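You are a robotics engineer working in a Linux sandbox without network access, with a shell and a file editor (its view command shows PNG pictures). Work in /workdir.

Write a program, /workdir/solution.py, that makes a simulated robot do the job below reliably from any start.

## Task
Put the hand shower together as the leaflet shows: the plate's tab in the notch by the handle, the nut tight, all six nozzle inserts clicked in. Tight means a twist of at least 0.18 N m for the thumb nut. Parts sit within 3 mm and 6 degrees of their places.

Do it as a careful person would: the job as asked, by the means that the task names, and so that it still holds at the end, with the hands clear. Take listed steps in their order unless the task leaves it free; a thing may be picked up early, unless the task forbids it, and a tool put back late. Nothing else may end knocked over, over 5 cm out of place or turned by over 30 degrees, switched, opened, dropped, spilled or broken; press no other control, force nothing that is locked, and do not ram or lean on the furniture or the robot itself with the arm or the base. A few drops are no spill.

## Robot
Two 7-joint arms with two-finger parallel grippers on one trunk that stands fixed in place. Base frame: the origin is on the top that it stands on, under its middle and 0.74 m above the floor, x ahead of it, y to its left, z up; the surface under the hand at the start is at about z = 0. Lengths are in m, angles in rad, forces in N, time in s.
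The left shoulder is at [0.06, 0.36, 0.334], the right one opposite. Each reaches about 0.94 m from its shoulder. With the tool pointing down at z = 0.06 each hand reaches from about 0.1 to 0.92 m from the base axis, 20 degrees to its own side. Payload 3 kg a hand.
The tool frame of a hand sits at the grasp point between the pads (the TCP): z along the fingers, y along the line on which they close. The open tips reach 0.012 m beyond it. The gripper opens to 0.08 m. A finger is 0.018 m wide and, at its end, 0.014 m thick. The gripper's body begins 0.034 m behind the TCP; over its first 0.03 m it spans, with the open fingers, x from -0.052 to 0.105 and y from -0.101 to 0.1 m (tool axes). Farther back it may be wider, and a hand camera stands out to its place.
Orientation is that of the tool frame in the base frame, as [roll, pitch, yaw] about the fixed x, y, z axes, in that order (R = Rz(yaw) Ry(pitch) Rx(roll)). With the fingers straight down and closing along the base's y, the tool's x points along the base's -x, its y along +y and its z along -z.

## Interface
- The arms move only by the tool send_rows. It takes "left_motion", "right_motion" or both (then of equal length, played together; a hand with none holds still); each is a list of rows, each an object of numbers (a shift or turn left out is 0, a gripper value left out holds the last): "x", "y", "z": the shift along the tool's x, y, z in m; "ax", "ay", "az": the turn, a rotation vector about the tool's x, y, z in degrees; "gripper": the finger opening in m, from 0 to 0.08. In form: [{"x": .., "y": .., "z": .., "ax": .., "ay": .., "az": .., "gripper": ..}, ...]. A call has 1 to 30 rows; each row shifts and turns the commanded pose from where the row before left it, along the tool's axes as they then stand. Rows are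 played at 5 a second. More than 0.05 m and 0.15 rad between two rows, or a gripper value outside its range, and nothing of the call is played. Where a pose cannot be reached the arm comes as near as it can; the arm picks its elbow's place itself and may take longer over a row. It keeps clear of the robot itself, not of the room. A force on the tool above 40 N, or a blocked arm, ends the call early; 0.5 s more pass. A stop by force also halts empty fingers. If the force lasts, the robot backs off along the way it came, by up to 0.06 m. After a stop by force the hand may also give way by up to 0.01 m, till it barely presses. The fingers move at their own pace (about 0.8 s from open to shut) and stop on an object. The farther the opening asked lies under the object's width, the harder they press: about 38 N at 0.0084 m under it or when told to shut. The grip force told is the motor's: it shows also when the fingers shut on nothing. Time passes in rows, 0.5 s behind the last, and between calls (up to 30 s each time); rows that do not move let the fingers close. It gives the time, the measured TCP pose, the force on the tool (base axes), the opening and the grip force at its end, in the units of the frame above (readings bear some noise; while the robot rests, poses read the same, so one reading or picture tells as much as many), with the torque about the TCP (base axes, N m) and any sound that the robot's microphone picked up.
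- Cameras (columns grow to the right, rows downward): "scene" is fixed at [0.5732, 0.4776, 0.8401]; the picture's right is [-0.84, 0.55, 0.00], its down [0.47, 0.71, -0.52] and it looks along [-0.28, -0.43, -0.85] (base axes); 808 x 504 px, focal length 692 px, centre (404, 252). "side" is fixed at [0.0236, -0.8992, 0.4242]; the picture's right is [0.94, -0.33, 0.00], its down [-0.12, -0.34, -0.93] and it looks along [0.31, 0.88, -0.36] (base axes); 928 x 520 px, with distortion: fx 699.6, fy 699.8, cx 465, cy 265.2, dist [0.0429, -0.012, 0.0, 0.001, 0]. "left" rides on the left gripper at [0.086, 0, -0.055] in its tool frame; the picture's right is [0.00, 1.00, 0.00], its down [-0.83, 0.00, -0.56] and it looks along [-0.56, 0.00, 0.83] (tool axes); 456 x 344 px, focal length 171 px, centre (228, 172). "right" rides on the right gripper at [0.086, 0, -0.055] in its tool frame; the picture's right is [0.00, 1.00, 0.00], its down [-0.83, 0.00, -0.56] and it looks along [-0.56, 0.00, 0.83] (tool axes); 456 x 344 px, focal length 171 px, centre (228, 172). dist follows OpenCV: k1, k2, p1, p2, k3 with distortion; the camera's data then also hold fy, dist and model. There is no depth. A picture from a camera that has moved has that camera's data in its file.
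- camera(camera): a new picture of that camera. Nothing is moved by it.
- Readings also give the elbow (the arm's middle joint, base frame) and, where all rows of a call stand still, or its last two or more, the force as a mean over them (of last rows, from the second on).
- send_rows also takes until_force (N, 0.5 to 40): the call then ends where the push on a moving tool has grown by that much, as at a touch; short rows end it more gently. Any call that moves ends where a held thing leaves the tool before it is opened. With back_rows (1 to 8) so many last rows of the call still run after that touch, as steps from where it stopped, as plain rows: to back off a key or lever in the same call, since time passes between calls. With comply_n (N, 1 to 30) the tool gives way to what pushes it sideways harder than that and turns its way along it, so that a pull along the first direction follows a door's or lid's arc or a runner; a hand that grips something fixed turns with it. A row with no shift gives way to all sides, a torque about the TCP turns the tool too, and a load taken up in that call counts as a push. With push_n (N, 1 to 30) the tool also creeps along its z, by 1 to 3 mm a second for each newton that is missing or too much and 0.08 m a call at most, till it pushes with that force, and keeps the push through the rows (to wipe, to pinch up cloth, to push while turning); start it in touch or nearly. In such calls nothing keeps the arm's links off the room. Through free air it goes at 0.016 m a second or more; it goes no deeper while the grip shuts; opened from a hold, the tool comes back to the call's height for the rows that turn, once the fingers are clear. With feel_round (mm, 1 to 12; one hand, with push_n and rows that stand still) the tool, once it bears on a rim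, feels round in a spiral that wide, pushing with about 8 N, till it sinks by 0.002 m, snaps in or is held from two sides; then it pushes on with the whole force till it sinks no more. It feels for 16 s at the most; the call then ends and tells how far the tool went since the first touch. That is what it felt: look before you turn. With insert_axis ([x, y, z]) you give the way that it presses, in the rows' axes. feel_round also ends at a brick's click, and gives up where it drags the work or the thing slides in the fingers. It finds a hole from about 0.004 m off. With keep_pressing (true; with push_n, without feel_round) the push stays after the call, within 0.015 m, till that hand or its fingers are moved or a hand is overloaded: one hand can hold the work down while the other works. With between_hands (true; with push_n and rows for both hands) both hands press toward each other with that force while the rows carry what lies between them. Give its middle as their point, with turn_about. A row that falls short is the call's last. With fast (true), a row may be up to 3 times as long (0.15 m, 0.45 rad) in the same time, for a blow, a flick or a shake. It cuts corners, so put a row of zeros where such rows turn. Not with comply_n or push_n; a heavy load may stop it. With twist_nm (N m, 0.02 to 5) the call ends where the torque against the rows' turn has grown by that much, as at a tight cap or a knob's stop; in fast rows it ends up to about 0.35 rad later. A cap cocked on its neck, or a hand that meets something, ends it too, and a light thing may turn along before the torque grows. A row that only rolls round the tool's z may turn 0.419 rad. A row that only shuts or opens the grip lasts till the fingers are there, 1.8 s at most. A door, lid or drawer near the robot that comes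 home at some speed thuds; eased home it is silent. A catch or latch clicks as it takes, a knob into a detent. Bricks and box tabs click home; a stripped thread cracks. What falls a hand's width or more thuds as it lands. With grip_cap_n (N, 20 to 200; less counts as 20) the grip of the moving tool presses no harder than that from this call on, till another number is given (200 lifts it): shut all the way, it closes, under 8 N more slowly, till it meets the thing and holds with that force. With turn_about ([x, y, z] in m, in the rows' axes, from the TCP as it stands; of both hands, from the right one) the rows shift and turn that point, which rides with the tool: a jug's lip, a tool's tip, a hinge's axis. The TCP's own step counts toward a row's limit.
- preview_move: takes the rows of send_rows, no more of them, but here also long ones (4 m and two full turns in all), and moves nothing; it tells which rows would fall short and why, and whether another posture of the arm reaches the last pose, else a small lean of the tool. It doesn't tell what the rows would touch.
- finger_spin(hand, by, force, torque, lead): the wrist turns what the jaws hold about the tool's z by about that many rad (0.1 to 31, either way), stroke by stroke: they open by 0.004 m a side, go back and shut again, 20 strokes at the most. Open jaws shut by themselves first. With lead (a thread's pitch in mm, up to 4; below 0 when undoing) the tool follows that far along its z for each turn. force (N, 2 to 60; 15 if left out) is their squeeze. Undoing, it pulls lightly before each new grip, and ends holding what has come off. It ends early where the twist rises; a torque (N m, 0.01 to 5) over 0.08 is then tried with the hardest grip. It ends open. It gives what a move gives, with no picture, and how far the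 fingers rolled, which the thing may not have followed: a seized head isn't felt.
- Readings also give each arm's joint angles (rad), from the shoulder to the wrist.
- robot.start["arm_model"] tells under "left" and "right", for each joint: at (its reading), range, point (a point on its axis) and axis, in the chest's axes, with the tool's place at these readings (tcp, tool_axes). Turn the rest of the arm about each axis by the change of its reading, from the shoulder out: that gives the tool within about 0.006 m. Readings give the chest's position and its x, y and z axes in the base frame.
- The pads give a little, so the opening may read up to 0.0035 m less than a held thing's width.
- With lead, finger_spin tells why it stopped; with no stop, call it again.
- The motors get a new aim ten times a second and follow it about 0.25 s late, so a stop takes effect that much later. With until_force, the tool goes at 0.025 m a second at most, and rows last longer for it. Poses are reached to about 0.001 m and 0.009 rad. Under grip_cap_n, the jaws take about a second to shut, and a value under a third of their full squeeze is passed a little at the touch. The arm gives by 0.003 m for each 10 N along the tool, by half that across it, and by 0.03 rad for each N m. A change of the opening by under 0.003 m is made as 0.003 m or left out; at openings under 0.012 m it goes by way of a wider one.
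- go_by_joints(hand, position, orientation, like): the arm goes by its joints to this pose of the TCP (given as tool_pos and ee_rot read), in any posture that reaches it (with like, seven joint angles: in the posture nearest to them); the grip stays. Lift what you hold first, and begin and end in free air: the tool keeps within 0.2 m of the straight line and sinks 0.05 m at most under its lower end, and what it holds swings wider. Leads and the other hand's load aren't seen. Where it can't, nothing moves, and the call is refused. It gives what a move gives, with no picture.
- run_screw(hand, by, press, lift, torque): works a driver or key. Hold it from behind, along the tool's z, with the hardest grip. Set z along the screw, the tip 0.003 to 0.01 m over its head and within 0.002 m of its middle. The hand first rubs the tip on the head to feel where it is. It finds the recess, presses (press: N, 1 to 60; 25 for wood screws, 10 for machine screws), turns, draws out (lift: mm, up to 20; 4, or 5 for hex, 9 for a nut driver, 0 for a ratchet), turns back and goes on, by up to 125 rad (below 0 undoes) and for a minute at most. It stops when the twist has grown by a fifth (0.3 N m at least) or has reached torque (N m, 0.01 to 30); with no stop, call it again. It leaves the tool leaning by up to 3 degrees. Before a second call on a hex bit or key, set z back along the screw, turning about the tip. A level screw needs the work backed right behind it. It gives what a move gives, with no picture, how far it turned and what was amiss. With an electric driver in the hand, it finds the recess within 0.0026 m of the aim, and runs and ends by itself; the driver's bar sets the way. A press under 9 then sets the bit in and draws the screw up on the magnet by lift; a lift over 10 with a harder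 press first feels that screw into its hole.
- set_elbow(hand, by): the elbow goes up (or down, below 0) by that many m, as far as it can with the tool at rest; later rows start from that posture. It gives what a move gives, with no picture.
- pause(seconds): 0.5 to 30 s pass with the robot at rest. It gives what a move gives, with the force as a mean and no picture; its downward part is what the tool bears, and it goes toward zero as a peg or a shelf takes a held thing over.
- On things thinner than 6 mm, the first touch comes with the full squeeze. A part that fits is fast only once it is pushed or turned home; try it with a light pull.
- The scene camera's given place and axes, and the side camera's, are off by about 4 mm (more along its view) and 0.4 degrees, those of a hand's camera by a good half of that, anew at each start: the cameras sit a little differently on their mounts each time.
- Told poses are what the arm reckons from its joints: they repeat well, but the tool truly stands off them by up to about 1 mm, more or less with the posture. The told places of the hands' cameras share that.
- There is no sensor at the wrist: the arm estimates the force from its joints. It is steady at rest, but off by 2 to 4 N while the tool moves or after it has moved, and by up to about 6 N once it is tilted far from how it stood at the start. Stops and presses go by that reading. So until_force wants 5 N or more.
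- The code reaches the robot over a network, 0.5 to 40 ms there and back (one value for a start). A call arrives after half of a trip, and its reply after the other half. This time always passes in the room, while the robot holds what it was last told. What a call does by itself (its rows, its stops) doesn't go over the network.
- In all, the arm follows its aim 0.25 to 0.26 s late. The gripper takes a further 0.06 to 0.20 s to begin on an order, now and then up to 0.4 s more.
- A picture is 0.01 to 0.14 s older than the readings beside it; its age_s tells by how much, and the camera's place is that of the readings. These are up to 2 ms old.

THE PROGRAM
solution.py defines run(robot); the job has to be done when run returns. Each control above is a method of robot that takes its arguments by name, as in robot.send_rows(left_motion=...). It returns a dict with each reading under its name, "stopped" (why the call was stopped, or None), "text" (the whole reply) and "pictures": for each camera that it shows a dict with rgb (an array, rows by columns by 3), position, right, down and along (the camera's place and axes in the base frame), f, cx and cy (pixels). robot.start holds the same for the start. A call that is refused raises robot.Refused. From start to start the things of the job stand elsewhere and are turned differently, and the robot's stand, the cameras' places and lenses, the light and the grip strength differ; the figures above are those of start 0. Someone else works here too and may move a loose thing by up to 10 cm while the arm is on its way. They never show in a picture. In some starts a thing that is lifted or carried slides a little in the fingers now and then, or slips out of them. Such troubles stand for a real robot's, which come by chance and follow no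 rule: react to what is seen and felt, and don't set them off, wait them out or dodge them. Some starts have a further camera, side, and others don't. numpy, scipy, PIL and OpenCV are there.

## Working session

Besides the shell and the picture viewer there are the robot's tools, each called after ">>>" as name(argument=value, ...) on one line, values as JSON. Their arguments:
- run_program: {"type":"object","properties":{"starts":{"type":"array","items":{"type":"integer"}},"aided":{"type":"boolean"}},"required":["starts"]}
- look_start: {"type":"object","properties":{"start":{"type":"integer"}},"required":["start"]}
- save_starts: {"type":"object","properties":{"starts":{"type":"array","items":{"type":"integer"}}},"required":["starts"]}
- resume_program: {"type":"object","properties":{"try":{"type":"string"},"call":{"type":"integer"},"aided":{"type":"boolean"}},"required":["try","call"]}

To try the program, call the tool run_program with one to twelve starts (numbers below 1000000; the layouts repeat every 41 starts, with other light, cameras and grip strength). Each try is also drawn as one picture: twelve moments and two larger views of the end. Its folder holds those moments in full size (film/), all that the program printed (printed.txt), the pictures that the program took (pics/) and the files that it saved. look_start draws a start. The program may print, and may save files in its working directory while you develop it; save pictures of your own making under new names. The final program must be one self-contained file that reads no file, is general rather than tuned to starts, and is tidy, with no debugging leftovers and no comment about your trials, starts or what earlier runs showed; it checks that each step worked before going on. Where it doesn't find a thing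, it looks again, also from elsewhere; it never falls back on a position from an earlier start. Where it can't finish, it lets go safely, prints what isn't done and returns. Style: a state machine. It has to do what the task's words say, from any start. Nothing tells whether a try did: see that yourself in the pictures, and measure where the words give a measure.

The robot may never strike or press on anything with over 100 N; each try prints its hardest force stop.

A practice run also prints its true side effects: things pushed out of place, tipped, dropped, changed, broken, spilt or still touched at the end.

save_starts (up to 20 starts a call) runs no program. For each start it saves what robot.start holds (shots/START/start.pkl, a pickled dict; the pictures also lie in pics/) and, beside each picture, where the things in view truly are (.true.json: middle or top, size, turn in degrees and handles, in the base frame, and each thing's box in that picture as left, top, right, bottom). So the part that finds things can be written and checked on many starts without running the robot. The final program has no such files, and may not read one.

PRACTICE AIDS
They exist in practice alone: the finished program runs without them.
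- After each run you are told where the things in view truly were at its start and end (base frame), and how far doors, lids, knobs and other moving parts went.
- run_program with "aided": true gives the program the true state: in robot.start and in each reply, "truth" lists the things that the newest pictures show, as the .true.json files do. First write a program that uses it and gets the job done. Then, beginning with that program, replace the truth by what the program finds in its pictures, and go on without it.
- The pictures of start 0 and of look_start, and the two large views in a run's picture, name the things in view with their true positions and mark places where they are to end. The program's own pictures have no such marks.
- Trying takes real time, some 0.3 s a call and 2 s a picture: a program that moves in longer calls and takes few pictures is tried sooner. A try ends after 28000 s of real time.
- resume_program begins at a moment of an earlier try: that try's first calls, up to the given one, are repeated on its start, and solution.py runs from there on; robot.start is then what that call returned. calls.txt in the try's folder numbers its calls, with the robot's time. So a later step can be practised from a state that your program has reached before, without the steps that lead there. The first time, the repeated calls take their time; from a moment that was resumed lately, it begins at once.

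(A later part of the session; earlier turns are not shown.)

>>> run_program(starts=[188,189,190,191,192,193,194,195,196,197,198,199])

```text
start 188: the program ran to its end; ended at 652 s after 504 calls; force stops 0; side effects: none; picture: runs/066_start188/film.png
truly, at the start (base frame, m): shower body middle [0.197, -0.231, 0.028], turned -97.0 degrees; flow disc middle [0.19, -0.021, 0.005], turned -111.0 degrees; rotor middle [0.097, 0.011, 0.006], turned -67.0 degrees; face plate middle [0.348, 0.005, 0.01], turned -83.0 degrees; spray ring middle [0.171, 0.17, 0.004], turned -102.0 degrees; nozzle insert middle [0.349, -0.375, 0.015], turned -90.0 degrees; nozzle insert middle [0.349, -0.43, 0.015], turned -90.0 degrees; nozzle insert middle [0.349, -0.485, 0.015], turned -90.0 degrees; nozzle insert middle [0.401, -0.375, 0.015], turned -90.0 degrees; nozzle insert middle [0.401, -0.43, 0.015], turned -90.0 degrees; nozzle insert middle [0.401, -0.485, 0.015], turned -90.0 degrees; thumb nut middle [0.135, -0.475, 0.006], turned -88.0 degrees; leaflet middle [0.58, -0.04, 0.133], turned -79.0 degrees
truly, at the end (base frame, m): shower body middle [0.276, 0.043, 0.028], turned -108.0 degrees; flow disc middle [0.298, 0.112, 0.017], turned -105.0 degrees; rotor middle [0.298, 0.112, 0.027], turned -30.0 degrees; face plate middle [0.297, 0.109, 0.04], turned -107.0 degrees; spray ring middle [0.298, 0.113, 0.044], turned 64.0 degrees; nozzle insert middle [0.289, 0.15, 0.041], turned 118.0 degrees; nozzle insert middle [0.334, 0.102, 0.04], turned -108.0 degrees; nozzle insert middle [0.307, 0.076, 0.041], turned -153.0 degrees; nozzle insert middle [0.262, 0.124, 0.041], turned 43.0 degrees; nozzle insert middle [0.326, 0.139, 0.041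], turned -106.0 degrees; nozzle insert middle [0.27, 0.087, 0.041], turned -61.0 degrees; thumb nut middle [0.298, 0.112, 0.055], turned 161.0 degrees
flow disc fitted
rotor fitted
face plate fitted
spray ring fitted
pick: no grip on the thumb nut: the fingers are 0.000 apart
pick: the thumb nut is no longer there
thumb nut fitted
nozzle insert fitted
nozzle insert fitted
nozzle insert fitted
nozzle insert fitted
nozzle insert fitted
nozzle insert fitted
The hand shower is put together.

start 189: the program ran to its end; ended at 1371 s after 991 calls; force stops 1, the hardest at 40 N; side effects: none; picture: runs/066_start189/film.png
truly, at the start (base frame, m): shower body middle [0.245, -0.287, 0.028], turned -99.0 degrees; flow disc middle [0.209, -0.099, 0.005], turned -100.0 degrees; rotor middle [0.311, 0.051, 0.006], turned -66.0 degrees; face plate middle [0.346, -0.062, 0.01], turned -81.0 degrees; spray ring middle [0.221, 0.038, 0.004], turned -60.0 degrees; nozzle insert middle [0.349, -0.425, 0.015], turned -90.0 degrees; nozzle insert middle [0.349, -0.48, 0.015], turned -90.0 degrees; nozzle insert middle [0.349, -0.535, 0.015], turned -90.0 degrees; nozzle insert middle [0.401, -0.425, 0.015], turned -90.0 degrees; nozzle insert middle [0.401, -0.48, 0.015], turned -90.0 degrees; nozzle insert middle [0.401, -0.535, 0.015], turned -90.0 degrees; thumb nut middle [0.108, -0.515, 0.006], turned -62.0 degrees; leaflet middle [0.559, -0.243, 0.133], turned -95.0 degrees
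truly, at the end (base frame, m): shower body middle [0.296, 0.042, 0.028], turned -102.0 degrees; flow disc middle [0.311, 0.113, 0.017], turned -103.0 degrees; rotor middle [0.311, 0.113, 0.027], turned -55.0 degrees; face plate middle [0.31, 0.11, 0.04], turned -101.0 degrees; spray ring middle [0.311, 0.113, 0.044], turned -108.0 degrees; nozzle insert middle [0.349, -0.425, 0.015], turned -90.0 degrees; nozzle insert middle [0.349, -0.48, 0.015], turned -90.0 degrees; nozzle insert middle [0.349, -0.535, 0.015], turned -90.0 degrees; nozzle insert middle [0.401, -0.425, 0.015], turned -90.0 degrees; nozzle insert middle [0.401, -0.48, 0.015], turned -90.0 degrees; nozzle insert middle [0.401, -0.535, 0.015], turned -90.0 degrees; thumb nut middle [0.625, 0.401, 0.006], turned -126.0 degrees
flow disc fitted
rotor fitted
face plate fitted
spray ring fitted
set_down: the thumb nut left the fingers
the thumb nut is not in its place
the thumb nut is not in its place
the thumb nut is not in its place
fetch_stray: no grip on the thumb nut: the fingers are 0.000 apart
fetch_stray: no grip on the thumb nut: the fingers are 0.000 apart
the thumb nut is not in its place
fetch_stray: there is no room for the fingers by the thumb nut
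fetch_stray: no grip on the thumb nut: the fingers are 0.000 apart
fetch_stray: no grip on the thumb nut: the fingers are 0.000 apart
fetch_stray: no grip on the thumb nut: the fingers are 0.000 apart
the thumb nut is not in its place
fetch_stray: no grip on the thumb nut: the fingers are 0.000 apart
fetch_stray: no grip on the thumb nut: the fingers are 0.000 apart
fetch_stray: no grip on the thumb nut: the fingers are 0.000 apart
fetch_stray: no grip on the thumb nut: the fingers are 0.000 apart
Not done: thumb nut, nozzle insert, nozzle insert, nozzle insert, nozzle insert, nozzle insert, nozzle insert

start 190: the program ran to its end; ended at 599 s after 442 calls; force stops 0; side effects: none; picture: runs/066_start190/film.png
truly, at the start (base frame, m): shower body middle [0.223, -0.307, 0.028], turned -88.0 degrees; flow disc middle [0.177, -0.118, 0.005], turned -105.0 degrees; rotor middle [0.185, 0.05, 0.006], turned -53.0 degrees; face plate middle [0.393, -0.088, 0.01], turned -34.0 degrees; spray ring middle [0.215, 0.118, 0.004], turned -115.0 degrees; nozzle insert middle [0.349, -0.425, 0.015], turned -90.0 degrees; nozzle insert middle [0.349, -0.48, 0.015], turned -90.0 degrees; nozzle insert middle [0.349, -0.535, 0.015], turned -90.0 degrees; nozzle insert middle [0.401, -0.425, 0.015], turned -90.0 degrees; nozzle insert middle [0.401, -0.48, 0.015], turned -90.0 degrees; nozzle insert middle [0.401, -0.535, 0.015], turned -90.0 degrees; thumb nut middle [0.125, -0.463, 0.006], turned -75.0 degrees; leaflet middle [0.613, -0.099, 0.133], turned -89.0 degrees
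truly, at the end (base frame, m): shower body middle [0.299, 0.039, 0.028], turned -93.0 degrees; flow disc middle [0.303, 0.112, 0.017], turned -95.0 degrees; rotor middle [0.303, 0.112, 0.027], turned -102.0 degrees; face plate middle [0.303, 0.108, 0.04], turned -94.0 degrees; spray ring middle [0.304, 0.112, 0.044], turned 123.0 degrees; nozzle insert middle [0.283, 0.08, 0.041], turned 146.0 degrees; nozzle insert middle [0.287, 0.146, 0.041], turned 42.0 degrees; nozzle insert middle [0.342, 0.109, 0.041], turned 72.0 degrees; nozzle insert middle [0.32, 0.078, 0.041], turned -32.0 degrees; nozzle insert middle [0.266, 0.114, 0.041], turned 56.0 degrees; nozzle insert middle [0.325, 0.143, 0.041], turned -64.0 degrees; thumb nut middle [0.303, 0.112, 0.055], turned -85.0 degrees
flow disc fitted
rotor fitted
face plate fitted
spray ring fitted
thumb nut fitted
nozzle insert fitted
nozzle insert fitted
nozzle insert fitted
nozzle insert fitted
nozzle insert fitted
nozzle insert fitted
The hand shower is put together.

start 191: the program ran to its end; ended at 612 s after 458 calls; force stops 0; side effects: none; picture: runs/066_start191/film.png
truly, at the start (base frame, m): shower body middle [0.208, -0.148, 0.028], turned -66.0 degrees; flow disc middle [0.25, 0.041, 0.005], turned -85.0 degrees; rotor middle [0.234, 0.231, 0.006], turned -74.0 degrees; face plate middle [0.339, 0.154, 0.01], turned -85.0 degrees; spray ring middle [0.266, 0.309, 0.004], turned -93.0 degrees; nozzle insert middle [0.349, -0.225, 0.015], turned -90.0 degrees; nozzle insert middle [0.349, -0.28, 0.015], turned -90.0 degrees; nozzle insert middle [0.349, -0.335, 0.015], turned -90.0 degrees; nozzle insert middle [0.401, -0.225, 0.015], turned -90.0 degrees; nozzle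 insert middle [0.401, -0.28, 0.015], turned -90.0 degrees; nozzle insert middle [0.401, -0.335, 0.015], turned -90.0 degrees; thumb nut middle [0.255, -0.341, 0.006], turned -76.0 degrees; leaflet middle [0.58, 0.049, 0.133], turned -85.0 degrees
truly, at the end (base frame, m): shower body middle [0.27, 0.039, 0.028], turned -117.0 degrees; flow disc middle [0.303, 0.105, 0.017], turned -120.0 degrees; rotor middle [0.303, 0.105, 0.027], turned 40.0 degrees; face plate middle [0.302, 0.101, 0.04], turned -118.0 degrees; spray ring middle [0.304, 0.104, 0.044], turned 26.0 degrees; nozzle insert middle [0.305, 0.066, 0.041], turned 167.0 degrees; nozzle insert middle [0.27, 0.122, 0.041], turned -150.0 degrees; nozzle insert middle [0.336, 0.124, 0.041], turned 107.0 degrees; nozzle insert middle [0.337, 0.086, 0.041], turned 2.0 degrees; nozzle insert middle [0.271, 0.084, 0.041], turned -118.0 degrees; nozzle insert middle [0.302, 0.142, 0.041], turned 34.0 degrees; thumb nut middle [0.303, 0.104, 0.055], turned 51.0 degrees
flow disc fitted
rotor fitted
face plate fitted
spray ring fitted
thumb nut fitted
nozzle insert fitted
nozzle insert fitted
nozzle insert fitted
nozzle insert fitted
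nozzle insert fitted
nozzle insert fitted
The hand shower is put together.

start 192: the program ran to its end; ended at 656 s after 480 calls; force stops 0; side effects: none; picture: runs/066_start192/film.png
truly, at the start (base frame, m): shower body middle [0.246, -0.316, 0.028], turned -95.0 degrees; flow disc middle [0.138, -0.076, 0.005], turned -115.0 degrees; rotor middle [0.249, -0.118, 0.006], turned -128.0 degrees; face plate middle [0.349, -0.032, 0.01], turned -100.0 degrees; spray ring middle [0.168, 0.09, 0.004], turned -117.0 degrees; nozzle insert middle [0.349, -0.425, 0.015], turned -90.0 degrees; nozzle insert middle [0.349, -0.48, 0.015], turned -90.0 degrees; nozzle insert middle [0.349, -0.535, 0.015], turned -90.0 degrees; nozzle insert middle [0.401, -0.425, 0.015], turned -90.0 degrees; nozzle insert middle [0.401, -0.48, 0.015], turned -90.0 degrees; nozzle insert middle [0.401, -0.535, 0.015], turned -90.0 degrees; thumb nut middle [0.115, -0.481, 0.006], turned -87.0 degrees; leaflet middle [0.564, -0.233, 0.133], turned -84.0 degrees
truly, at the end (base frame, m): shower body middle [0.294, 0.04, 0.028], turned -97.0 degrees; flow disc middle [0.303, 0.112, 0.017], turned -58.0 degrees; rotor middle [0.303, 0.112, 0.027], turned 154.0 degrees; face plate middle [0.303, 0.109, 0.04], turned -97.0 degrees; spray ring middle [0.303, 0.113, 0.044], turned -44.0 degrees; nozzle insert middle [0.341, 0.108, 0.041], turned -98.0 degrees; nozzle insert middle [0.265, 0.117, 0.041], turned 53.0 degrees; nozzle insert middle [0.326, 0.143, 0.041], turned -68.0 degrees; nozzle insert middle [0.318, 0.078, 0.041], turned -22.0 degrees; nozzle insert middle [0.28, 0.082, 0.041], turned -66.0 degrees; nozzle insert middle [0.288, 0.148,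 0.041], turned 9.0 degrees; thumb nut middle [0.303, 0.113, 0.055], turned -104.0 degrees
flow disc fitted
rotor fitted
face plate fitted
spray ring fitted
lift_out: no grip on the thumb nut: the fingers are 0.000 apart
lift_out: the thumb nut is no longer there
thumb nut fitted
nozzle insert fitted
nozzle insert fitted
nozzle insert fitted
nozzle insert fitted
nozzle insert fitted
nozzle insert fitted
The hand shower is put together.

start 193: the program ran to its end; ended at 599 s after 443 calls; force stops 0; side effects: none; picture: runs/066_start193/film.png
truly, at the start (base frame, m): shower body middle [0.307, -0.302, 0.028], turned -91.0 degrees; flow disc middle [0.325, -0.112, 0.005], turned -71.0 degrees; rotor middle [0.161, 0.087, 0.006], turned -103.0 degrees; face plate middle [0.395, 0.033, 0.01], turned -70.0 degrees; spray ring middle [0.232, 0.05, 0.004], turned -51.0 degrees; nozzle insert middle [0.399, -0.375, 0.015], turned -90.0 degrees; nozzle insert middle [0.399, -0.43, 0.015], turned -90.0 degrees; nozzle insert middle [0.399, -0.485, 0.015], turned -90.0 degrees; nozzle insert middle [0.451, -0.375, 0.015], turned -90.0 degrees; nozzle insert middle [0.451, -0.43, 0.015], turned -90.0 degrees; nozzle insert middle [0.451, -0.485, 0.015], turned -90.0 degrees; thumb nut middle [0.18, -0.413, 0.006], turned -123.0 degrees; leaflet middle [0.62, -0.094, 0.133], turned -80.0 degrees
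truly, at the end (base frame, m): shower body middle [0.306, 0.039, 0.028], turned -88.0 degrees; flow disc middle [0.303, 0.112, 0.017], turned -70.0 degrees; rotor middle [0.303, 0.112, 0.027], turned 156.0 degrees; face plate middle [0.303, 0.109, 0.04], turned -88.0 degrees; spray ring middle [0.303, 0.113, 0.044], turned -111.0 degrees; nozzle insert middle [0.323, 0.08, 0.041], turned -12.0 degrees; nozzle insert middle [0.265, 0.111, 0.041], turned -73.0 degrees; nozzle insert middle [0.321, 0.146, 0.041], turned -73.0 degrees; nozzle insert middle [0.341, 0.114, 0.041], turned 32.0 degrees; nozzle insert middle [0.285, 0.079, 0.041], turned 18.0 degrees; nozzle insert middle [0.283, 0.145, 0.041], turned 19.0 degrees; thumb nut middle [0.303, 0.112, 0.055], turned 180.0 degrees
flow disc fitted
rotor fitted
face plate fitted
spray ring fitted
thumb nut fitted
nozzle insert fitted
nozzle insert fitted
nozzle insert fitted
nozzle insert fitted
nozzle insert fitted
nozzle insert fitted
The hand shower is put together.

start 194: the program ran to its end; ended at 591 s after 473 calls; force stops 0; side effects: none; picture: runs/066_start194/film.png
truly, at the start (base frame, m): shower body middle [0.197, -0.095, 0.028], turned -84.0 degrees; flow disc middle [0.209, 0.144, 0.005], turned -97.0 degrees; rotor middle [0.077, 0.098, 0.006], turned -117.0 degrees; face plate middle [0.364, 0.154, 0.01], turned -31.0 degrees; spray ring middle [0.207, 0.264, 0.004], turned -117.0 degrees; nozzle insert middle [0.349, -0.225, 0.015], turned -90.0 degrees; nozzle insert middle [0.349, -0.28, 0.015], turned -90.0 degrees; nozzle insert middle [0.349, -0.335, 0.015], turned -90.0 degrees; nozzle insert middle [0.401, -0.225, 0.015], turned -90.0 degrees; nozzle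 insert middle [0.401, -0.28, 0.015], turned -90.0 degrees; nozzle insert middle [0.401, -0.335, 0.015], turned -90.0 degrees; thumb nut middle [0.257, -0.306, 0.006], turned -70.0 degrees; leaflet middle [0.595, -0.089, 0.133], turned -90.0 degrees
truly, at the end (base frame, m): shower body middle [0.268, 0.046, 0.028], turned -119.0 degrees; flow disc middle [0.304, 0.11, 0.017], turned -43.0 degrees; rotor middle [0.304, 0.11, 0.027], turned -61.0 degrees; face plate middle [0.302, 0.107, 0.04], turned -119.0 degrees; spray ring middle [0.304, 0.111, 0.044], turned -56.0 degrees; nozzle insert middle [0.337, 0.13, 0.041], turned -133.0 degrees; nozzle insert middle [0.305, 0.072, 0.041], turned 92.0 degrees; nozzle insert middle [0.271, 0.129, 0.041], turned -133.0 degrees; nozzle insert middle [0.303, 0.148, 0.041], turned -43.0 degrees; nozzle insert middle [0.337, 0.092, 0.041], turned 2.0 degrees; nozzle insert middle [0.272, 0.091, 0.041], turned -73.0 degrees; thumb nut middle [0.304, 0.11, 0.055], turned 132.0 degrees
flow disc fitted
rotor fitted
face plate fitted
spray ring fitted
thumb nut fitted
nozzle insert fitted
nozzle insert fitted
nozzle insert fitted
nozzle insert fitted
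nozzle insert fitted
nozzle insert fitted
The hand shower is put together.

start 195: the program ran to its end; ended at 1371 s after 1013 calls; force stops 0; side effects: none; picture: runs/066_start195/film.png
truly, at the start (base frame, m): shower body middle [0.207, -0.247, 0.028], turned -90.0 degrees; flow disc middle [0.148, -0.025, 0.005], turned -104.0 degrees; rotor middle [0.232, 0.023, 0.006], turned -83.0 degrees; face plate middle [0.334, -0.001, 0.01], turned -82.0 degrees; spray ring middle [0.333, 0.142, 0.004], turned -118.0 degrees; nozzle insert middle [0.349, -0.375, 0.015], turned -90.0 degrees; nozzle insert middle [0.349, -0.43, 0.015], turned -90.0 degrees; nozzle insert middle [0.349, -0.485, 0.015], turned -90.0 degrees; nozzle insert middle [0.401, -0.375, 0.015], turned -90.0 degrees; nozzle insert middle [0.401, -0.43, 0.015], turned -90.0 degrees; nozzle insert middle [0.401, -0.485, 0.015], turned -90.0 degrees; thumb nut middle [0.13, -0.454, 0.006], turned -122.0 degrees; leaflet middle [0.568, -0.159, 0.133], turned -90.0 degrees
truly, at the end (base frame, m): shower body middle [0.281, 0.039, 0.028], turned -104.0 degrees; flow disc middle [0.299, 0.11, 0.017], turned -158.0 degrees; rotor middle [0.299, 0.109, 0.027], turned -92.0 degrees; face plate middle [0.298, 0.106, 0.04], turned -104.0 degrees; spray ring middle [0.3, 0.11, 0.044], turned -99.0 degrees; nozzle insert middle [0.349, -0.375, 0.015], turned -90.0 degrees; nozzle insert middle [0.349, -0.43, 0.015], turned -90.0 degrees; nozzle insert middle [0.349, -0.485, 0.015], turned -90.0 degrees; nozzle insert middle [0.401, -0.375, 0.015], turned -90.0 degrees; nozzle insert middle [0.401, -0.43, 0.015], turned -90.0 degrees; nozzle insert middle [0.401, -0.485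, 0.015], turned -90.0 degrees; thumb nut middle [0.133, -0.457, 0.006], turned -123.0 degrees
put_on_stud: the flow disc left the fingers
the flow disc is not in its place
flow disc fitted
rotor fitted
pick: no grip on the face plate: the fingers are 0.000 apart
pick: the face plate is no longer there
face plate fitted
spray ring fitted
the thumb nut left the fingers
the thumb nut is not in its place
the thumb nut is not in its place
the thumb nut is not in its place
the thumb nut is not in its place
fetch_stray: no grip on the thumb nut: the fingers are 0.000 apart
fetch_stray: no grip on the thumb nut: the fingers are 0.000 apart
fetch_stray: no grip on the thumb nut: the fingers are 0.000 apart
the thumb nut is not in its place
fetch_stray: no grip on the thumb nut: the fingers are 0.000 apart
fetch_stray: no grip on the thumb nut: the fingers are 0.000 apart
the thumb nut is not in its place
fetch_stray: the left arm finds no way there
the thumb nut is not in its place
fetch_stray: no grip on the thumb nut: the fingers are 0.000 apart
fetch_stray: there is no room for the fingers by the thumb nut
the thumb nut is not in its place
Not done: thumb nut, nozzle insert, nozzle insert, nozzle insert, nozzle insert, nozzle insert, nozzle insert

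start 196: the program ran to its end; ended at 687 s after 530 calls; force stops 0; side effects: none; picture: runs/066_start196/film.png
truly, at the start (base frame, m): shower body middle [0.215, -0.296, 0.028], turned -86.0 degrees; flow disc middle [0.184, -0.052, 0.005], turned -103.0 degrees; rotor middle [0.094, -0.029, 0.006], turned -91.0 degrees; face plate middle [0.354, -0.061, 0.01], turned -47.0 degrees; spray ring middle [0.157, 0.137, 0.004], turned -70.0 degrees; nozzle insert middle [0.349, -0.425, 0.015], turned -90.0 degrees; nozzle insert middle [0.349, -0.48, 0.015], turned -90.0 degrees; nozzle insert middle [0.349, -0.535, 0.015], turned -90.0 degrees; nozzle insert middle [0.401, -0.425, 0.015], turned -90.0 degrees; nozzle insert middle [0.401, -0.48, 0.015], turned -90.0 degrees; nozzle insert middle [0.401, -0.535, 0.015], turned -90.0 degrees; thumb nut middle [0.137, -0.482, 0.006], turned -87.0 degrees; leaflet middle [0.581, -0.12, 0.133], turned -86.0 degrees
truly, at the end (base frame, m): shower body middle [0.29, 0.04, 0.028], turned -103.0 degrees; flow disc middle [0.306, 0.112, 0.017], turned -162.0 degrees; rotor middle [0.306, 0.112, 0.027], turned 126.0 degrees; face plate middle [0.305, 0.108, 0.04], turned -103.0 degrees; spray ring middle [0.306, 0.112, 0.044], turned -173.0 degrees; nozzle insert middle [0.28, 0.084, 0.041], turned 138.0 degrees; nozzle insert middle [0.295, 0.148, 0.041], turned 3.0 degrees; nozzle insert middle [0.343, 0.103, 0.041], turned 78.0 degrees; nozzle insert middle [0.317, 0.075, 0.041], turned -48.0 degrees; nozzle insert middle [0.269, 0.12, 0.041], turned 46.0 degrees; nozzle insert middle [0.332, 0.139, 0.041], turned -57.0 degrees; thumb nut middle [0.305, 0.112, 0.055], turned 177.0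 degrees
flow disc fitted
put_on_stud: the rotor left the fingers
the rotor is not in its place
rotor fitted
face plate fitted
spray ring fitted
set_down: the thumb nut left the fingers
the thumb nut is not in its place
thumb nut fitted
nozzle insert fitted
nozzle insert fitted
nozzle insert fitted
nozzle insert fitted
nozzle insert fitted
nozzle insert fitted
The hand shower is put together.

start 197: the program ran to its end; ended at 574 s after 447 calls; force stops 0; side effects: none; picture: runs/066_start197/film.png
truly, at the start (base frame, m): shower body middle [0.229, -0.266, 0.028], turned -91.0 degrees; flow disc middle [0.186, -0.044, 0.005], turned -70.0 degrees; rotor middle [0.274, -0.042, 0.006], turned -75.0 degrees; face plate middle [0.378, -0.048, 0.01], turned -81.0 degrees; spray ring middle [0.221, 0.075, 0.004], turned -54.0 degrees; nozzle insert middle [0.349, -0.425, 0.015], turned -90.0 degrees; nozzle insert middle [0.349, -0.48, 0.015], turned -90.0 degrees; nozzle insert middle [0.349, -0.535, 0.015], turned -90.0 degrees; nozzle insert middle [0.401, -0.425, 0.015], turned -90.0 degrees; nozzle insert middle [0.401, -0.48, 0.015], turned -90.0 degrees; nozzle insert middle [0.401, -0.535, 0.015], turned -90.0 degrees; thumb nut middle [0.227, -0.524, 0.006], turned -107.0 degrees; leaflet middle [0.592, -0.263, 0.133], turned -86.0 degrees
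truly, at the end (base frame, m): shower body middle [0.284, 0.038, 0.028], turned -103.0 degrees; flow disc middle [0.301, 0.109, 0.017], turned -55.0 degrees; rotor middle [0.301, 0.109, 0.027], turned -118.0 degrees; face plate middle [0.301, 0.105, 0.04], turned -105.0 degrees; spray ring middle [0.302, 0.108, 0.044], turned -100.0 degrees; nozzle insert middle [0.311, 0.072, 0.041], turned 89.0 degrees; nozzle insert middle [0.291, 0.145, 0.041], turned 15.0 degrees; nozzle insert middle [0.338, 0.099, 0.041], turned 77.0 degrees; nozzle insert middle [0.275, 0.082, 0.041], turned -90.0 degrees; nozzle insert middle [0.265, 0.118, 0.041], turned 42.0 degrees; nozzle insert middle [0.328, 0.136, 0.041], turned -57.0 degrees; thumb nut middle [0.301, 0.109, 0.055], turned -157.0 degrees
flow disc fitted
rotor fitted
face plate fitted
spray ring fitted
thumb nut fitted
nozzle insert fitted
nozzle insert fitted
nozzle insert fitted
nozzle insert fitted
nozzle insert fitted
nozzle insert fitted
The hand shower is put together.

start 198: the program ran to its end; ended at 603 s after 460 calls; force stops 0; side effects: none; picture: runs/066_start198/film.png
truly, at the start (base frame, m): shower body middle [0.225, -0.304, 0.028], turned -78.0 degrees; flow disc middle [0.166, -0.107, 0.005], turned -88.0 degrees; rotor middle [0.094, 0.079, 0.006], turned -105.0 degrees; face plate middle [0.355, -0.053, 0.01], turned -60.0 degrees; spray ring middle [0.347, 0.068, 0.004], turned -84.0 degrees; nozzle insert middle [0.349, -0.375, 0.015], turned -90.0 degrees; nozzle insert middle [0.349, -0.43, 0.015], turned -90.0 degrees; nozzle insert middle [0.349, -0.485, 0.015], turned -90.0 degrees; nozzle insert middle [0.401, -0.375, 0.015], turned -90.0 degrees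; nozzle insert middle [0.401, -0.43, 0.015], turned -90.0 degrees; nozzle insert middle [0.401, -0.485, 0.015], turned -90.0 degrees; thumb nut middle [0.265, -0.533, 0.006], turned -64.0 degrees; leaflet middle [0.558, -0.065, 0.133], turned -88.0 degrees
truly, at the end (base frame, m): shower body middle [0.281, 0.044, 0.028], turned -104.0 degrees; flow disc middle [0.299, 0.114, 0.017], turned -174.0 degrees; rotor middle [0.299, 0.114, 0.027], turned -116.0 degrees; face plate middle [0.298, 0.111, 0.04], turned -103.0 degrees; spray ring middle [0.299, 0.115, 0.044], turned -84.0 degrees; nozzle insert middle [0.325, 0.142, 0.041], turned 136.0 degrees; nozzle insert middle [0.31, 0.078, 0.041], turned 105.0 degrees; nozzle insert middle [0.262, 0.124, 0.041], turned 45.0 degrees; nozzle insert middle [0.288, 0.151, 0.041], turned 3.0 degrees; nozzle insert middle [0.336, 0.106, 0.041], turned 30.0 degrees; nozzle insert middle [0.273, 0.087, 0.041], turned -74.0 degrees; thumb nut middle [0.299, 0.115, 0.055], turned 112.0 degrees
flow disc fitted
rotor fitted
face plate fitted
spray ring fitted
thumb nut fitted
nozzle insert fitted
nozzle insert fitted
nozzle insert fitted
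nozzle insert fitted
nozzle insert fitted
nozzle insert fitted
The hand shower is put together.

start 199: the program ran to its end; ended at 763 s after 573 calls; force stops 0; side effects: none; picture: runs/066_start199/film.png
truly, at the start (base frame, m): shower body middle [0.24, -0.282, 0.028], turned -80.0 degrees; flow disc middle [0.09, -0.178, 0.005], turned -110.0 degrees; rotor middle [0.181, -0.019, 0.006], turned -53.0 degrees; face plate middle [0.352, -0.028, 0.01], turned -92.0 degrees; spray ring middle [0.223, 0.154, 0.004], turned -53.0 degrees; nozzle insert middle [0.349, -0.425, 0.015], turned -90.0 degrees; nozzle insert middle [0.349, -0.48, 0.015], turned -90.0 degrees; nozzle insert middle [0.349, -0.535, 0.015], turned -90.0 degrees; nozzle insert middle [0.401, -0.425, 0.015], turned -90.0 degrees; nozzle insert middle [0.401, -0.48, 0.015], turned -90.0 degrees; nozzle insert middle [0.401, -0.535, 0.015], turned -90.0 degrees; thumb nut middle [0.153, -0.499, 0.006], turned -57.0 degrees; leaflet middle [0.565, -0.233, 0.133], turned -86.0 degrees
truly, at the end (base frame, m): shower body middle [0.288, 0.038, 0.028], turned -100.0 degrees; flow disc middle [0.301, 0.11, 0.017], turned 167.0 degrees; rotor middle [0.301, 0.11, 0.027], turned 1.0 degrees; face plate middle [0.3, 0.107, 0.04], turned -100.0 degrees; spray ring middle [0.301, 0.111, 0.044], turned 96.0 degrees; nozzle insert middle [0.338, 0.104, 0.041], turned -97.0 degrees; nozzle insert middle [0.263, 0.116, 0.041], turned 6.0 degrees; nozzle insert middle [0.288, 0.146, 0.041], turned 37.0 degrees; nozzle insert middle [0.314, 0.075, 0.041], turned 29.0 degrees; nozzle insert middle [0.277, 0.081, 0.041], turned -71.0 degrees; nozzle insert middle [0.325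, 0.139, 0.041], turned -73.0 degrees; thumb nut middle [0.301, 0.11, 0.055], turned -87.0 degrees
flow disc fitted
pick: no grip on the rotor: the fingers are 0.000 apart
pick: the rotor is no longer there
rotor fitted
face plate fitted
spray ring fitted
thumb nut fitted
the nozzle insert left the fingers
the nozzle insert is not in its place
the nozzle insert lay tilted by 180 degrees
nozzle insert fitted
nozzle insert fitted
nozzle insert fitted
nozzle insert fitted
nozzle insert fitted
nozzle insert fitted
The hand shower is put together.
```

View /workdir/runs/066_start195/film.png

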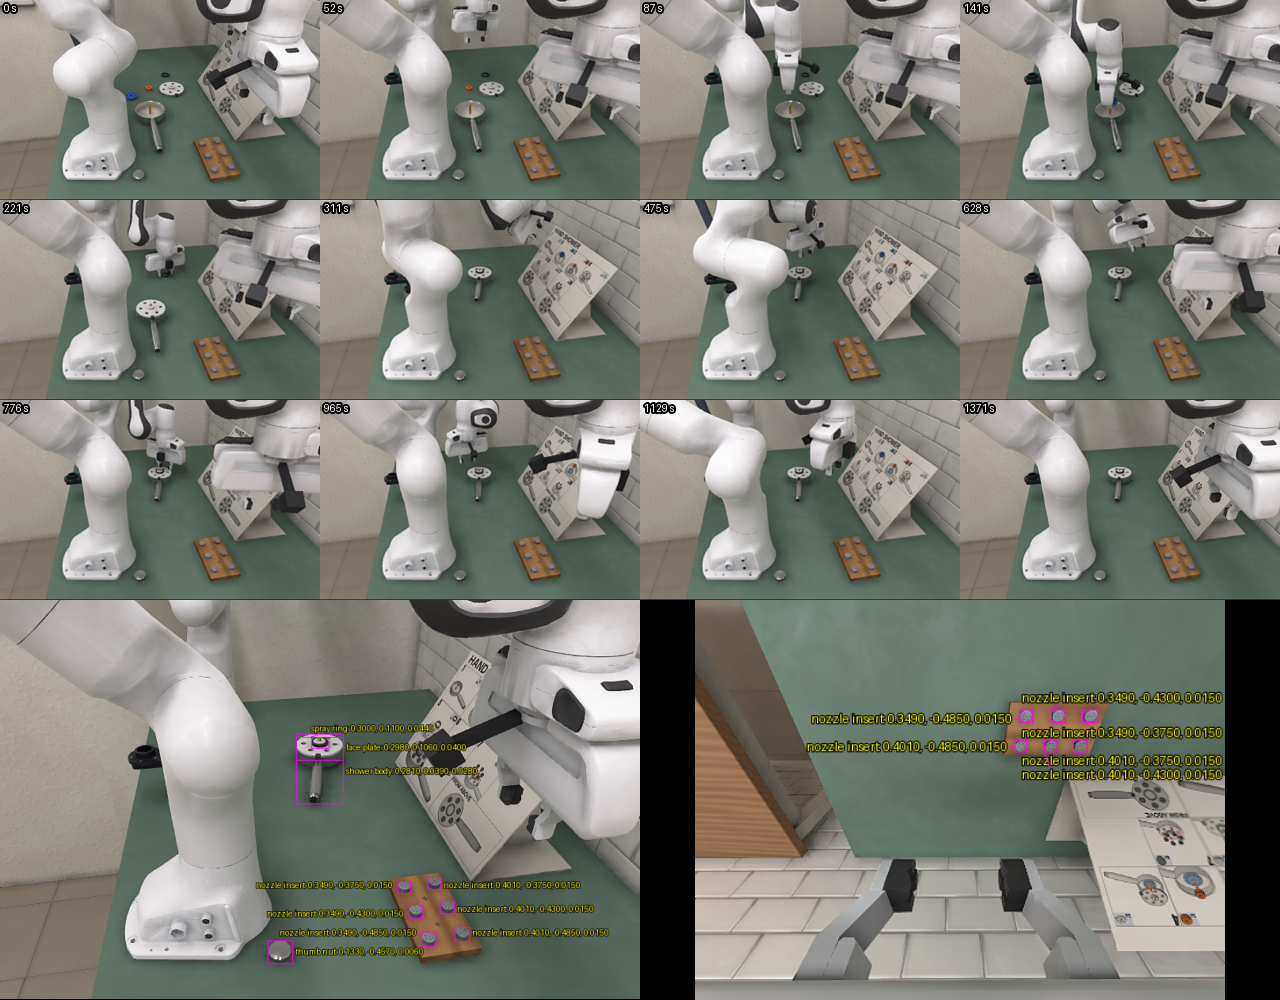

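```bash
cd /workdir; sed -n 520,900p solution.py
```

```text
        """How well a thing with these rims fills a patch of this look (0 to 1), and leaves none of it over."""
        pixels, outward = self.project(rims), circle(1, 0, count=12)[:, :2]
        outermost = np.take_along_axis(pixels, (outward @ np.swapaxes(pixels, -1, -2)).argmax(-1)[..., None], -2)
        return 0.55 * self.share(look, pixels) + 0.45 * self.share(f'not {look}', outermost + 1.3 * outward)

    def light_at(self, pixels):
        return map_coordinates(self.light, np.moveaxis(pixels, -1, 0)[::-1], order=1, mode='nearest')

    def contrast(self, rim):
        """How much of a rim runs along a step in brightness (0 to 1)."""
        pixels = self.project(rim)
        outward = pixels - pixels.mean(-2, keepdims=True)
        outward *= 1.5 / np.maximum(np.linalg.norm(outward, axis=-1, keepdims=True), 1e-3)
        return ramp(np.abs(self.light_at(pixels + outward) - self.light_at(pixels - outward)), 0.02, 0.12).mean(-1)

    def pit(self, point):
        """By how much a face is darker at this point than anywhere round about, as it is at a hole."""
        middle, about = (self.light_at(self.project(circle(radius, 0, point))) for radius in (0.002, 0.009))
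        return about.min() - np.median(middle)

    def find(self, shape, points, most=1, yaw=None):
        """(score, place) for the best matches among these points. A known yaw stands in for unseen pointers."""
        scores, found = self.match(shape.marks, points), []
        merit = scores.min(0) + scores.mean(0)
        swings, unseen = (np.arange(-180, 180), 0.4) if yaw is None else (np.arange(-25, 26), 0.9)
        for _ in range(most + 2):
            best = np.argmax(merit)
            if merit[best] < 2 * GOOD_MATCH:
                break
            merit[np.linalg.norm(points - points[best], axis=1) < 0.025] = 0
            centred = [edge for edge in shape.edges if not edge.centre.any()]
            place = self.refine(centred, Place(points[best], yaw or 0.0))
            if place and shape.pointers:
                yaws = (yaw or 0.0) + np.radians(swings)
                pointing = gaussian_filter(self.match(shape.pointers, place.point, yaws, unseen).mean(0), 2)
                place = self.refine(shape.edges, Place(place.point, yaws[np.argmax(pointing - 1e-4 * np.abs(swings))]))
            if place:
                score = min([*self.match(shape.marks, *place), *self.match(shape.pointers, *place, unseen)])
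                found.append((score, place))
        return sorted([match for match in found if match[0] > GOOD_MATCH], key=lambda match: -match[0])[:most]

    def outline(self, edges, place, window):
        """Trace edges to a fraction of a pixel, up to window pixels from where place puts them.

        Gives their points in the thing's frame, the pixels at which they show, and the normals there.
        """
        point, axes = place.point, turn(2, place.yaw)
        steps = np.arange(-window - 2, window + 2.01, 0.1)
        traces = []
        for colour, far, near, centre in edges:
            outward = circle(1, 0, count=int(np.clip(far[0] * 3000, 16, 96)))
            facing = outward @ ((self.picture['position'] - point) @ axes - centre) > far[0]
            radius, z = np.where(facing[:, None], near or far, far).T[:, :, None]
            rim = centre + radius * outward + z * UP
            pixels = self.project(point + rim @ axes.T)
            along = self.project(point + (rim + 1e-4 * np.cross(UP, outward)) @ axes.T) - pixels
            normals = along[:, ::-1] * (-1, 1) / np.linalg.norm(along, axis=1, keepdims=True)
            lines = pixels[:, None] + steps[:, None] * normals[:, None]
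            profiles = map_coordinates(self.rgb @ colour, lines.T[::-1], order=1, mode='nearest').T
            fall = -10 * gaussian_filter(profiles, (0.7, 7), order=(0, 1), mode=('wrap', 'nearest'))[:, 20:-20]
            best = fall.argmax(1)
            sharp = (fall.max(1) > 0.06) & (best > 0) & (best < fall.shape[1] - 1) & self.shows(pixels)
            traces.append((rim[sharp], (pixels + steps[20 + best, None] * normals)[sharp], normals[sharp]))
        return [np.concatenate(part) for part in zip(*traces)]

    def misses(self, outline, place, mount=None):
        """By how many pixels a thing at this place misses a traced outline."""
        rim, pixels, normals = outline
        return ((self.project(place.point + rim @ turn(2, -place.yaw), mount) - pixels) * normals).sum(1)

    def refine(self, edges, place):
        """The place that fits these edges best, or None where too little of them shows."""
        scale = self.picture['f'] / np.linalg.norm(place.point - self.picture['position'])
        for window in (max(3, 0.008 * scale), 3, 2.5) if edges else ():
            outline, start = self.outline(edges, place, window), place
            if len(outline[0]) < 12:
                return None
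            change = least_squares(lambda x: np.append(self.misses(outline, nudged(start, x)), 0.1 * x),
                                   np.zeros(3), loss='soft_l1', f_scale=0.15 * window).x
            place = nudged(start, change)
        return place


def nudged(place, change):
    """A place shifted by so many mm along x and y, and turned by so many degrees."""
    return Place(place.point + (change[0] / 1000, change[1] / 1000, 0), place.yaw + np.radians(change[2]))


def sight(view, shape, guess, reach):
    """The place of a thing that is up to reach from where it is thought to be, or None."""
    found = view.find(shape, grid(guess.point, reach, 0.002), yaw=guess.yaw)
    return found[0][1] if found else None


def scan(views, shape, foot=0.0, most=1, keep_off=()):
    """The places of such things anywhere in these views, the clearest first."""
    found = []
    for view in views:
        points = grid(at_height(view.picture['position'], foot), 0.33, 0.003)
        for obstacle in keep_off:
            points = points[obstacle.distance(points) > 0.006]
        found += view.find(shape, points, most)
    places = []
    for _, place in sorted(found, key=lambda match: -match[0]):
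        if all(apart(place.point, other.point) > 0.025 for other in places):
            places.append(place)
    return places[:most]


def how_it_lies(views, part, near, reach, solids, keep_off):
    """How a dropped part lies up to reach from a point, such that it fills its outline in all views
    and rests on the table or the solids. Many guesses are drawn, and new ones ever closer round the best.
    """
    random = np.random.default_rng(0)
    rests = np.radians(part.rests)
    steepest = rests[-1]
    guesses = random.uniform((-reach, -reach, 0, 0, -np.pi), (reach, reach, 0.065, steepest, np.pi), (30000, 5))
    for spread in np.geomspace(1, 0.03, 20):
        middles, tilts, yaws = at_height(near, 0) + guesses[:, :3], np.clip(guesses[:, 3], 0, steepest), guesses[:, 4]
        rims = middles[:, None] + part.rims @ (turn(1, -tilts) @ turn(2, -yaws))
        gaps = np.min([rims[..., 2], *(solid.distance(rims) for solid in solids)], axis=(0, 2))
        scores = (1 - part.by_rim) * np.mean([view.fill(part.look, rims) for view in views], axis=0)
        scores += part.by_rim and part.by_rim * np.mean([view.contrast(rims[:, :16]) for view in views], axis=0)
        scores -= 30 * np.maximum(np.abs(gaps - 0.0003) - 0.0007, 0)
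        scores -= np.minimum(0.2 * np.abs(tilts[:, None] - rests).min(1), 0.035)
        scores -= sum(obstacle.distance(middles) < 0 for obstacle in keep_off)
        order = np.argsort(-scores)
        kinds = np.round(4 * tilts[order] / steepest)
        guesses = np.repeat(guesses[np.concatenate([order[kinds == kind][:40] for kind in range(5)])], 15, axis=0)
        guesses += spread * random.normal(0, (0.005, 0.005, 0.005, 0.4, 0.4), guesses.shape)
    return Lie(*(values[order[0]] for values in (scores, middles, rims[..., 2].min(1), tilts, yaws)))


def find_board(inserts):
    """The board in which these inserts stand in two rows."""
    centre, (along, across), angle = cv2.minAreaRect(np.float32([place.point[:2] for place in inserts]))
    return Box(at_height(centre, 0), (0.082, 0.046, 0.014), turn(2, np.radians(angle + 90 * (along < across))))


def find_leaflet(views):
    """The middle of the leaflet's foot, which faces the robot from the far side of the table."""
    x, y, yaws = np.mgrid[0.38:0.62:0.008, -0.45:0.25:0.012, -0.3:0.31:0.05].reshape(3, -1)
    points = np.stack([x, y, 0 * x], 1)
    scores = sum(view.match(LEAFLET_MARKS, points, yaws) - 0.4 for view in views)
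    best = np.argmax(scores[:2].sum(0) + 0.3 * scores[2:].sum(0))
    return Place(points[best], yaws[best]) if scores[:2, best].min() > 0.4 else None


def fit_mount(views, shape, places):
    """How the camera sits off its told place, from views of one thing; and that thing's place."""
    usual, start = np.array([0.0023, 0.0023, 0.005, 0.0044, 0.0044, 0.0044]), places[0]
    guess = np.append(views[-1].mount / usual, np.zeros(3))

    def misses(x):
        return np.concatenate([0.5 * x[:6]] + [view.misses(outline, nudged(start, x[6:]), usual * x[:6])
                                               for view, outline in zip(views, outlines)])

    for window in (4, 2, 1.5):
        outlines = [view.outline(shape.edges, place, window) for view, place in zip(views, places)]
        guess = least_squares(misses, guess, loss='soft_l1', f_scale=0.3).x
        places = [nudged(start, guess[6:])] * len(views)
        for view in views:
            view.mount = usual * guess[:6]
    if np.median(np.abs(misses(guess))) > 0.5:
        raise Setback('the views do not agree')
    return usual * guess[:6], places[0]


# ---------------------------------------------------------------------------------------- arms


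def clear_of(pose):
    """The point in free air from which the tool comes down to this pose."""
    point = backed(pose, min(0.075, (0.09 - pose[0][2]) / -pose[1][2, 2]))[0]
    return at_height(point, max(point[2], 0.083))


class Arm:
    """One arm with its gripper and camera. Both arms share the newest readings."""

    def __init__(self, robot, hand, readings):
        self.robot, self.hand, self.readings = robot, hand, readings
        self.planner = Planner(hand, robot.start['arm_model'][hand])
        self.mount = np.zeros(6)    # how the camera sits off its told place
        self.gripping = False       # whether the fingers were last told to shut
        self.load = None            # the part between the fingers
        self.entry_lean = 0.0       # how the hand leant before it came down to its work
        self.clicked = False        # whether the last sound was a catch snapping in

    @property
    def pose(self):
        axes = Rotation.from_euler('xyz', self.readings[f'{self.hand}_ee_rot']).as_matrix()
        return np.array(self.readings[f'{self.hand}_tool_pos']), axes

    @property
    def q(self):
        return np.array(self.readings[f'{self.hand}_joint angles']) * JOINT_SIGNS[self.hand]

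    @property
    def width(self):
        return self.readings[f'{self.hand}_width']

    @property
    def is_down(self):
        return self.pose[0][2] < 0.08

    def call(self, control, **arguments):
        """Use a control of the robot, and notice if the load has left the fingers meanwhile."""
        try:
            reply = getattr(self.robot, control)(**arguments)
        except self.robot.Refused as refusal:
            raise OutOfReach(str(refusal)) from refusal
        self.readings.update(reply)
        for sound in re.findall('snap|pop', ' '.join(re.findall('heard:.*', reply['text']))):
            self.clicked = sound == 'snap'
        load = self.load
        if load and (self.width < load.width - 0.006 or 'left the tool' in (reply['stopped'] or '')):
            self.open(load.width + 0.01)    # or they would shut on whatever is between them now
            raise Setback(f'the {load.name} left the fingers')
        return reply

    def play(self, rows, **options):
        for first in range(0, len(rows), 30):
            reply = self.call('send_rows', **{f'{self.hand}_motion': rows[first:first + 30]}, **options)
            if reply['stopped']:
                break
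        return reply

    def rows_to(self, poses, step=0.03):
        rows, here = [], self.pose
        for pose in poses:
            start, (distance, angle) = here, gap(here, pose)
            count = int(max(distance / step, angle / 0.12)) + 1
            for k in range(count):
                there = between(start, pose, (k + 1) / count)
                shift = (there[0] - here[0]) @ here[1]
                swing = Rotation.from_matrix(here[1].T @ there[1]).as_rotvec(degrees=True)
                rows.append(dict(zip(('x', 'y', 'z', 'ax', 'ay', 'az'), map(float, [*shift, *swing]))))
                here = there
        return rows

    def reaches(self, poses):
        """Whether the robot itself finds these straight moves in reach."""
        reply = self.robot.preview_move(**{f'{self.hand}_motion': self.rows_to(poses, 0.05)[:30]})
        return 'every row is in reach' in reply['text']

    def move(self, pose, within=0.002, by_way_of=()):
        """Go straight through free air, and correct what is left of the way."""
        for way in ([*by_way_of, pose], [pose], [pose]):
            reply = self.play(self.rows_to(way))
            if reply['stopped']:
                raise Setback(reply['stopped'])
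            distance, angle = gap(self.pose, pose)
            if distance < within and angle < 0.02:
                return
        if distance > 0.003 or angle > 0.04:
            raise OutOfReach(f'the {self.hand} arm fell short')

    def feel(self, pose, force=10, step=0.004):
        """Go straight and slowly till the tool is there or meets something; true if it met."""
        return bool(self.play(self.rows_to([pose], step), until_force=force)['stopped'])

    def press(self, force):
        """Push on along the tool, slowly, till the push has grown by this much."""
        self.play([{'z': 0.001}] * 18, until_force=force)

    def stops_to(self, q):
        """The postures by which to go to posture q, clear of the room."""
        way = self.planner.path(self.q, q)
        return [posture for a, b in zip(way, way[1:])
                for posture in np.linspace(a, b, 2 + int(np.abs(b - a).max() / 1.2))[1:]]

    def travel(self, pose, q):
        """Go to a pose in posture q. Where the robot takes up another posture on the way, plan anew."""
        stops, changes = self.stops_to(q), 0
        while stops:
            if changes > 6:
                raise OutOfReach(f'the {self.hand} arm does not follow its path')
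            point, axes = pose if len(stops) == 1 else self.planner.tool_pose(stops[0])
            try:
                reply = self.call('go_by_joints', hand=self.hand, position=point.tolist(),
                                  orientation=Rotation.from_matrix(axes).as_euler('xyz').tolist(),
                                  like=(stops[0] * JOINT_SIGNS[self.hand]).tolist())
            except OutOfReach:
                stops, changes = [(self.q + stops[0]) / 2, *stops], changes + 1
                continue
            if reply['stopped']:
                raise Setback(reply['stopped'])
            if np.abs(self.q - stops.pop(0)).max() > 0.1 and stops:
                stops, changes = self.stops_to(q), changes + 1
        self.entry_lean = heading_and_lean(pose[1])[1]

    def draw_back(self):
        """Bring the hand into free air. It keeps its load, but nothing else that it grips."""
        if self.gripping and not self.load:
            self.open(self.width + 0.01)
        if self.is_down:
            clear = clear_of(self.pose), pointing_down(heading_and_lean(self.pose[1])[0], self.entry_lean)
            self.move(clear, 0.005, by_way_of=[backed(self.pose, 0.4 * gap(self.pose, clear)[0])])

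    def lift(self):
        """Bring the load into free air, slowly at first so that it doesn't tilt against its holder."""
        self.play(self.rows_to([backed(self.pose, 0.012)], 0.002))
        self.draw_back()

    def let_go(self):
        self.load = None
        self.draw_back()

    def open(self, opening, then=()):
        """Open the fingers, and go on with these rows."""
        needed = then or self.gripping or abs(self.width - opening) > 0.002
        self.gripping, self.load = False, None
        if needed:
            self.play([{'gripper': min(opening, 0.08)}, *then])

    def shut(self, width, force=40):
        """Grip a thing of this width; true if the fingers have stopped on it."""
        self.gripping = True
        self.play([{'gripper': 0.0}], grip_cap_n=force)
        return abs(self.width - width) < 0.003

    def look(self):
        picture = self.robot.camera(camera=self.hand)['pictures'][self.hand]
        return View(picture, self.mount, self.load)


# ----------------------------------------------------------------------------------------- job

HEADINGS = np.radians(np.arange(0, 360, 15))
LEANS = np.radians([0, 10, 18, 25, 30])
TURNING_LEANS = np.radians([-25, 52])       # the farthest that the hand can lean either way on the table
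WORK_SPOT = np.array([0.30, 0.11, 0.0])     # both arms reach the head and its handle here
MEETING = np.array([0.33, 0.0, 0.19])       # where a part passes from hand to hand
PARKING = {'left': np.array([0.40, 0.39, 0.33]), 'right': np.array([0.36, -0.60, 0.33])}
SURVEY_SPOTS = {'left': [(0.33, 0.28), (0.27, 0.1), (0.27, -0.07), (0.27, -0.24)],
                'right': [(0.33, 0.2), (0.29, 0.03), (0.28, -0.14), (0.33, -0.31), (0.3, -0.5)]}
TAB_PLAY = np.radians(1.7)
NUT_PITCH, NUT_TURNS = 0.00125, 5.6
NUT_TORQUE = 0.3
INSERT_PROUD = 0.0065       # an insert that stands higher over its seat is not in its hole

# How the load sits in the hand: its foot in the tool frame, its yaw from the heading, the hand's lean.
Hold = namedtuple('Hold', 'point yaw lean')


def grasp_pose(part, point, heading, lean=0.0):
    """The tool pose that holds a part standing at point; with no part, the fingertips end just over point."""
    hold, depth = (part.hold, 0.016) if part else (0.013, 0.004)
    tips = 0.012 * (np.cos(lean) - 1) + 0.009 * abs(np.sin(lean))
    return point + (hold + tips) * UP - depth * np.sin(lean) * ray(heading), pointing_down(heading, lean)


def grasp_route(part, point):
    """For a heading and a lean: the pose to look from, one just short of the grasp, and the grasp."""
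    def route(choice):
        heading, lean = choice
        grasp = grasp_pose(part, point, heading, lean)
        return [(clear_of(grasp), pointing_down(heading, 0.5 * lean)), backed(grasp, 0.03), grasp]
    return route


def stray_routes(part, lie, to_turn, tries):
    """Routes to a dropped part, with their choices, the best first: across its level diameter, deep
    between the pads and in their middle. Every third try begins with the other directions."""
    yaws = [lie.yaw] if np.sin(lie.tilt) > 0.25 else HEADINGS
    ways = [[(yaw + k * np.pi, to_turn * TURNING_LEANS[k]) for yaw in yaws for k in (0, 1)],
            list(product(HEADINGS, [0.0])), list(product(HEADINGS, [-0.4, 0.5]))]
    shifts = 0, 0.006, 0.009 + 0.3 * part.width / 2
    for choices, shift, depth in product(ways[tries % 3 == 0:], shifts, (0.009, 0.004, 0.001)):
        foot = at_height(lie.middle, max(lie.middle[2] - depth, lie.floor + 0.001, 0.001))
        yield lambda choice: grasp_route(None, foot + shift * ray(choice[0]))(choice), choices


def plate_routes(lie):
    """Routes to the boss of a dropped plate, with their choices: along its axis, else across its level diameter."""
    level = lie.yaw + np.radians([0, 20, -20, 180, 160, 200])
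    for share, headings in ((1, HEADINGS), (0.5, level), (0, level), (-0.7, level)):
        def route(heading):
            axes = turn(2, lie.yaw) @ turn(1, share * lie.tilt) @ pointing_down(heading - lie.yaw)
            grasp = backed((lie.middle, axes), 0.006)
```

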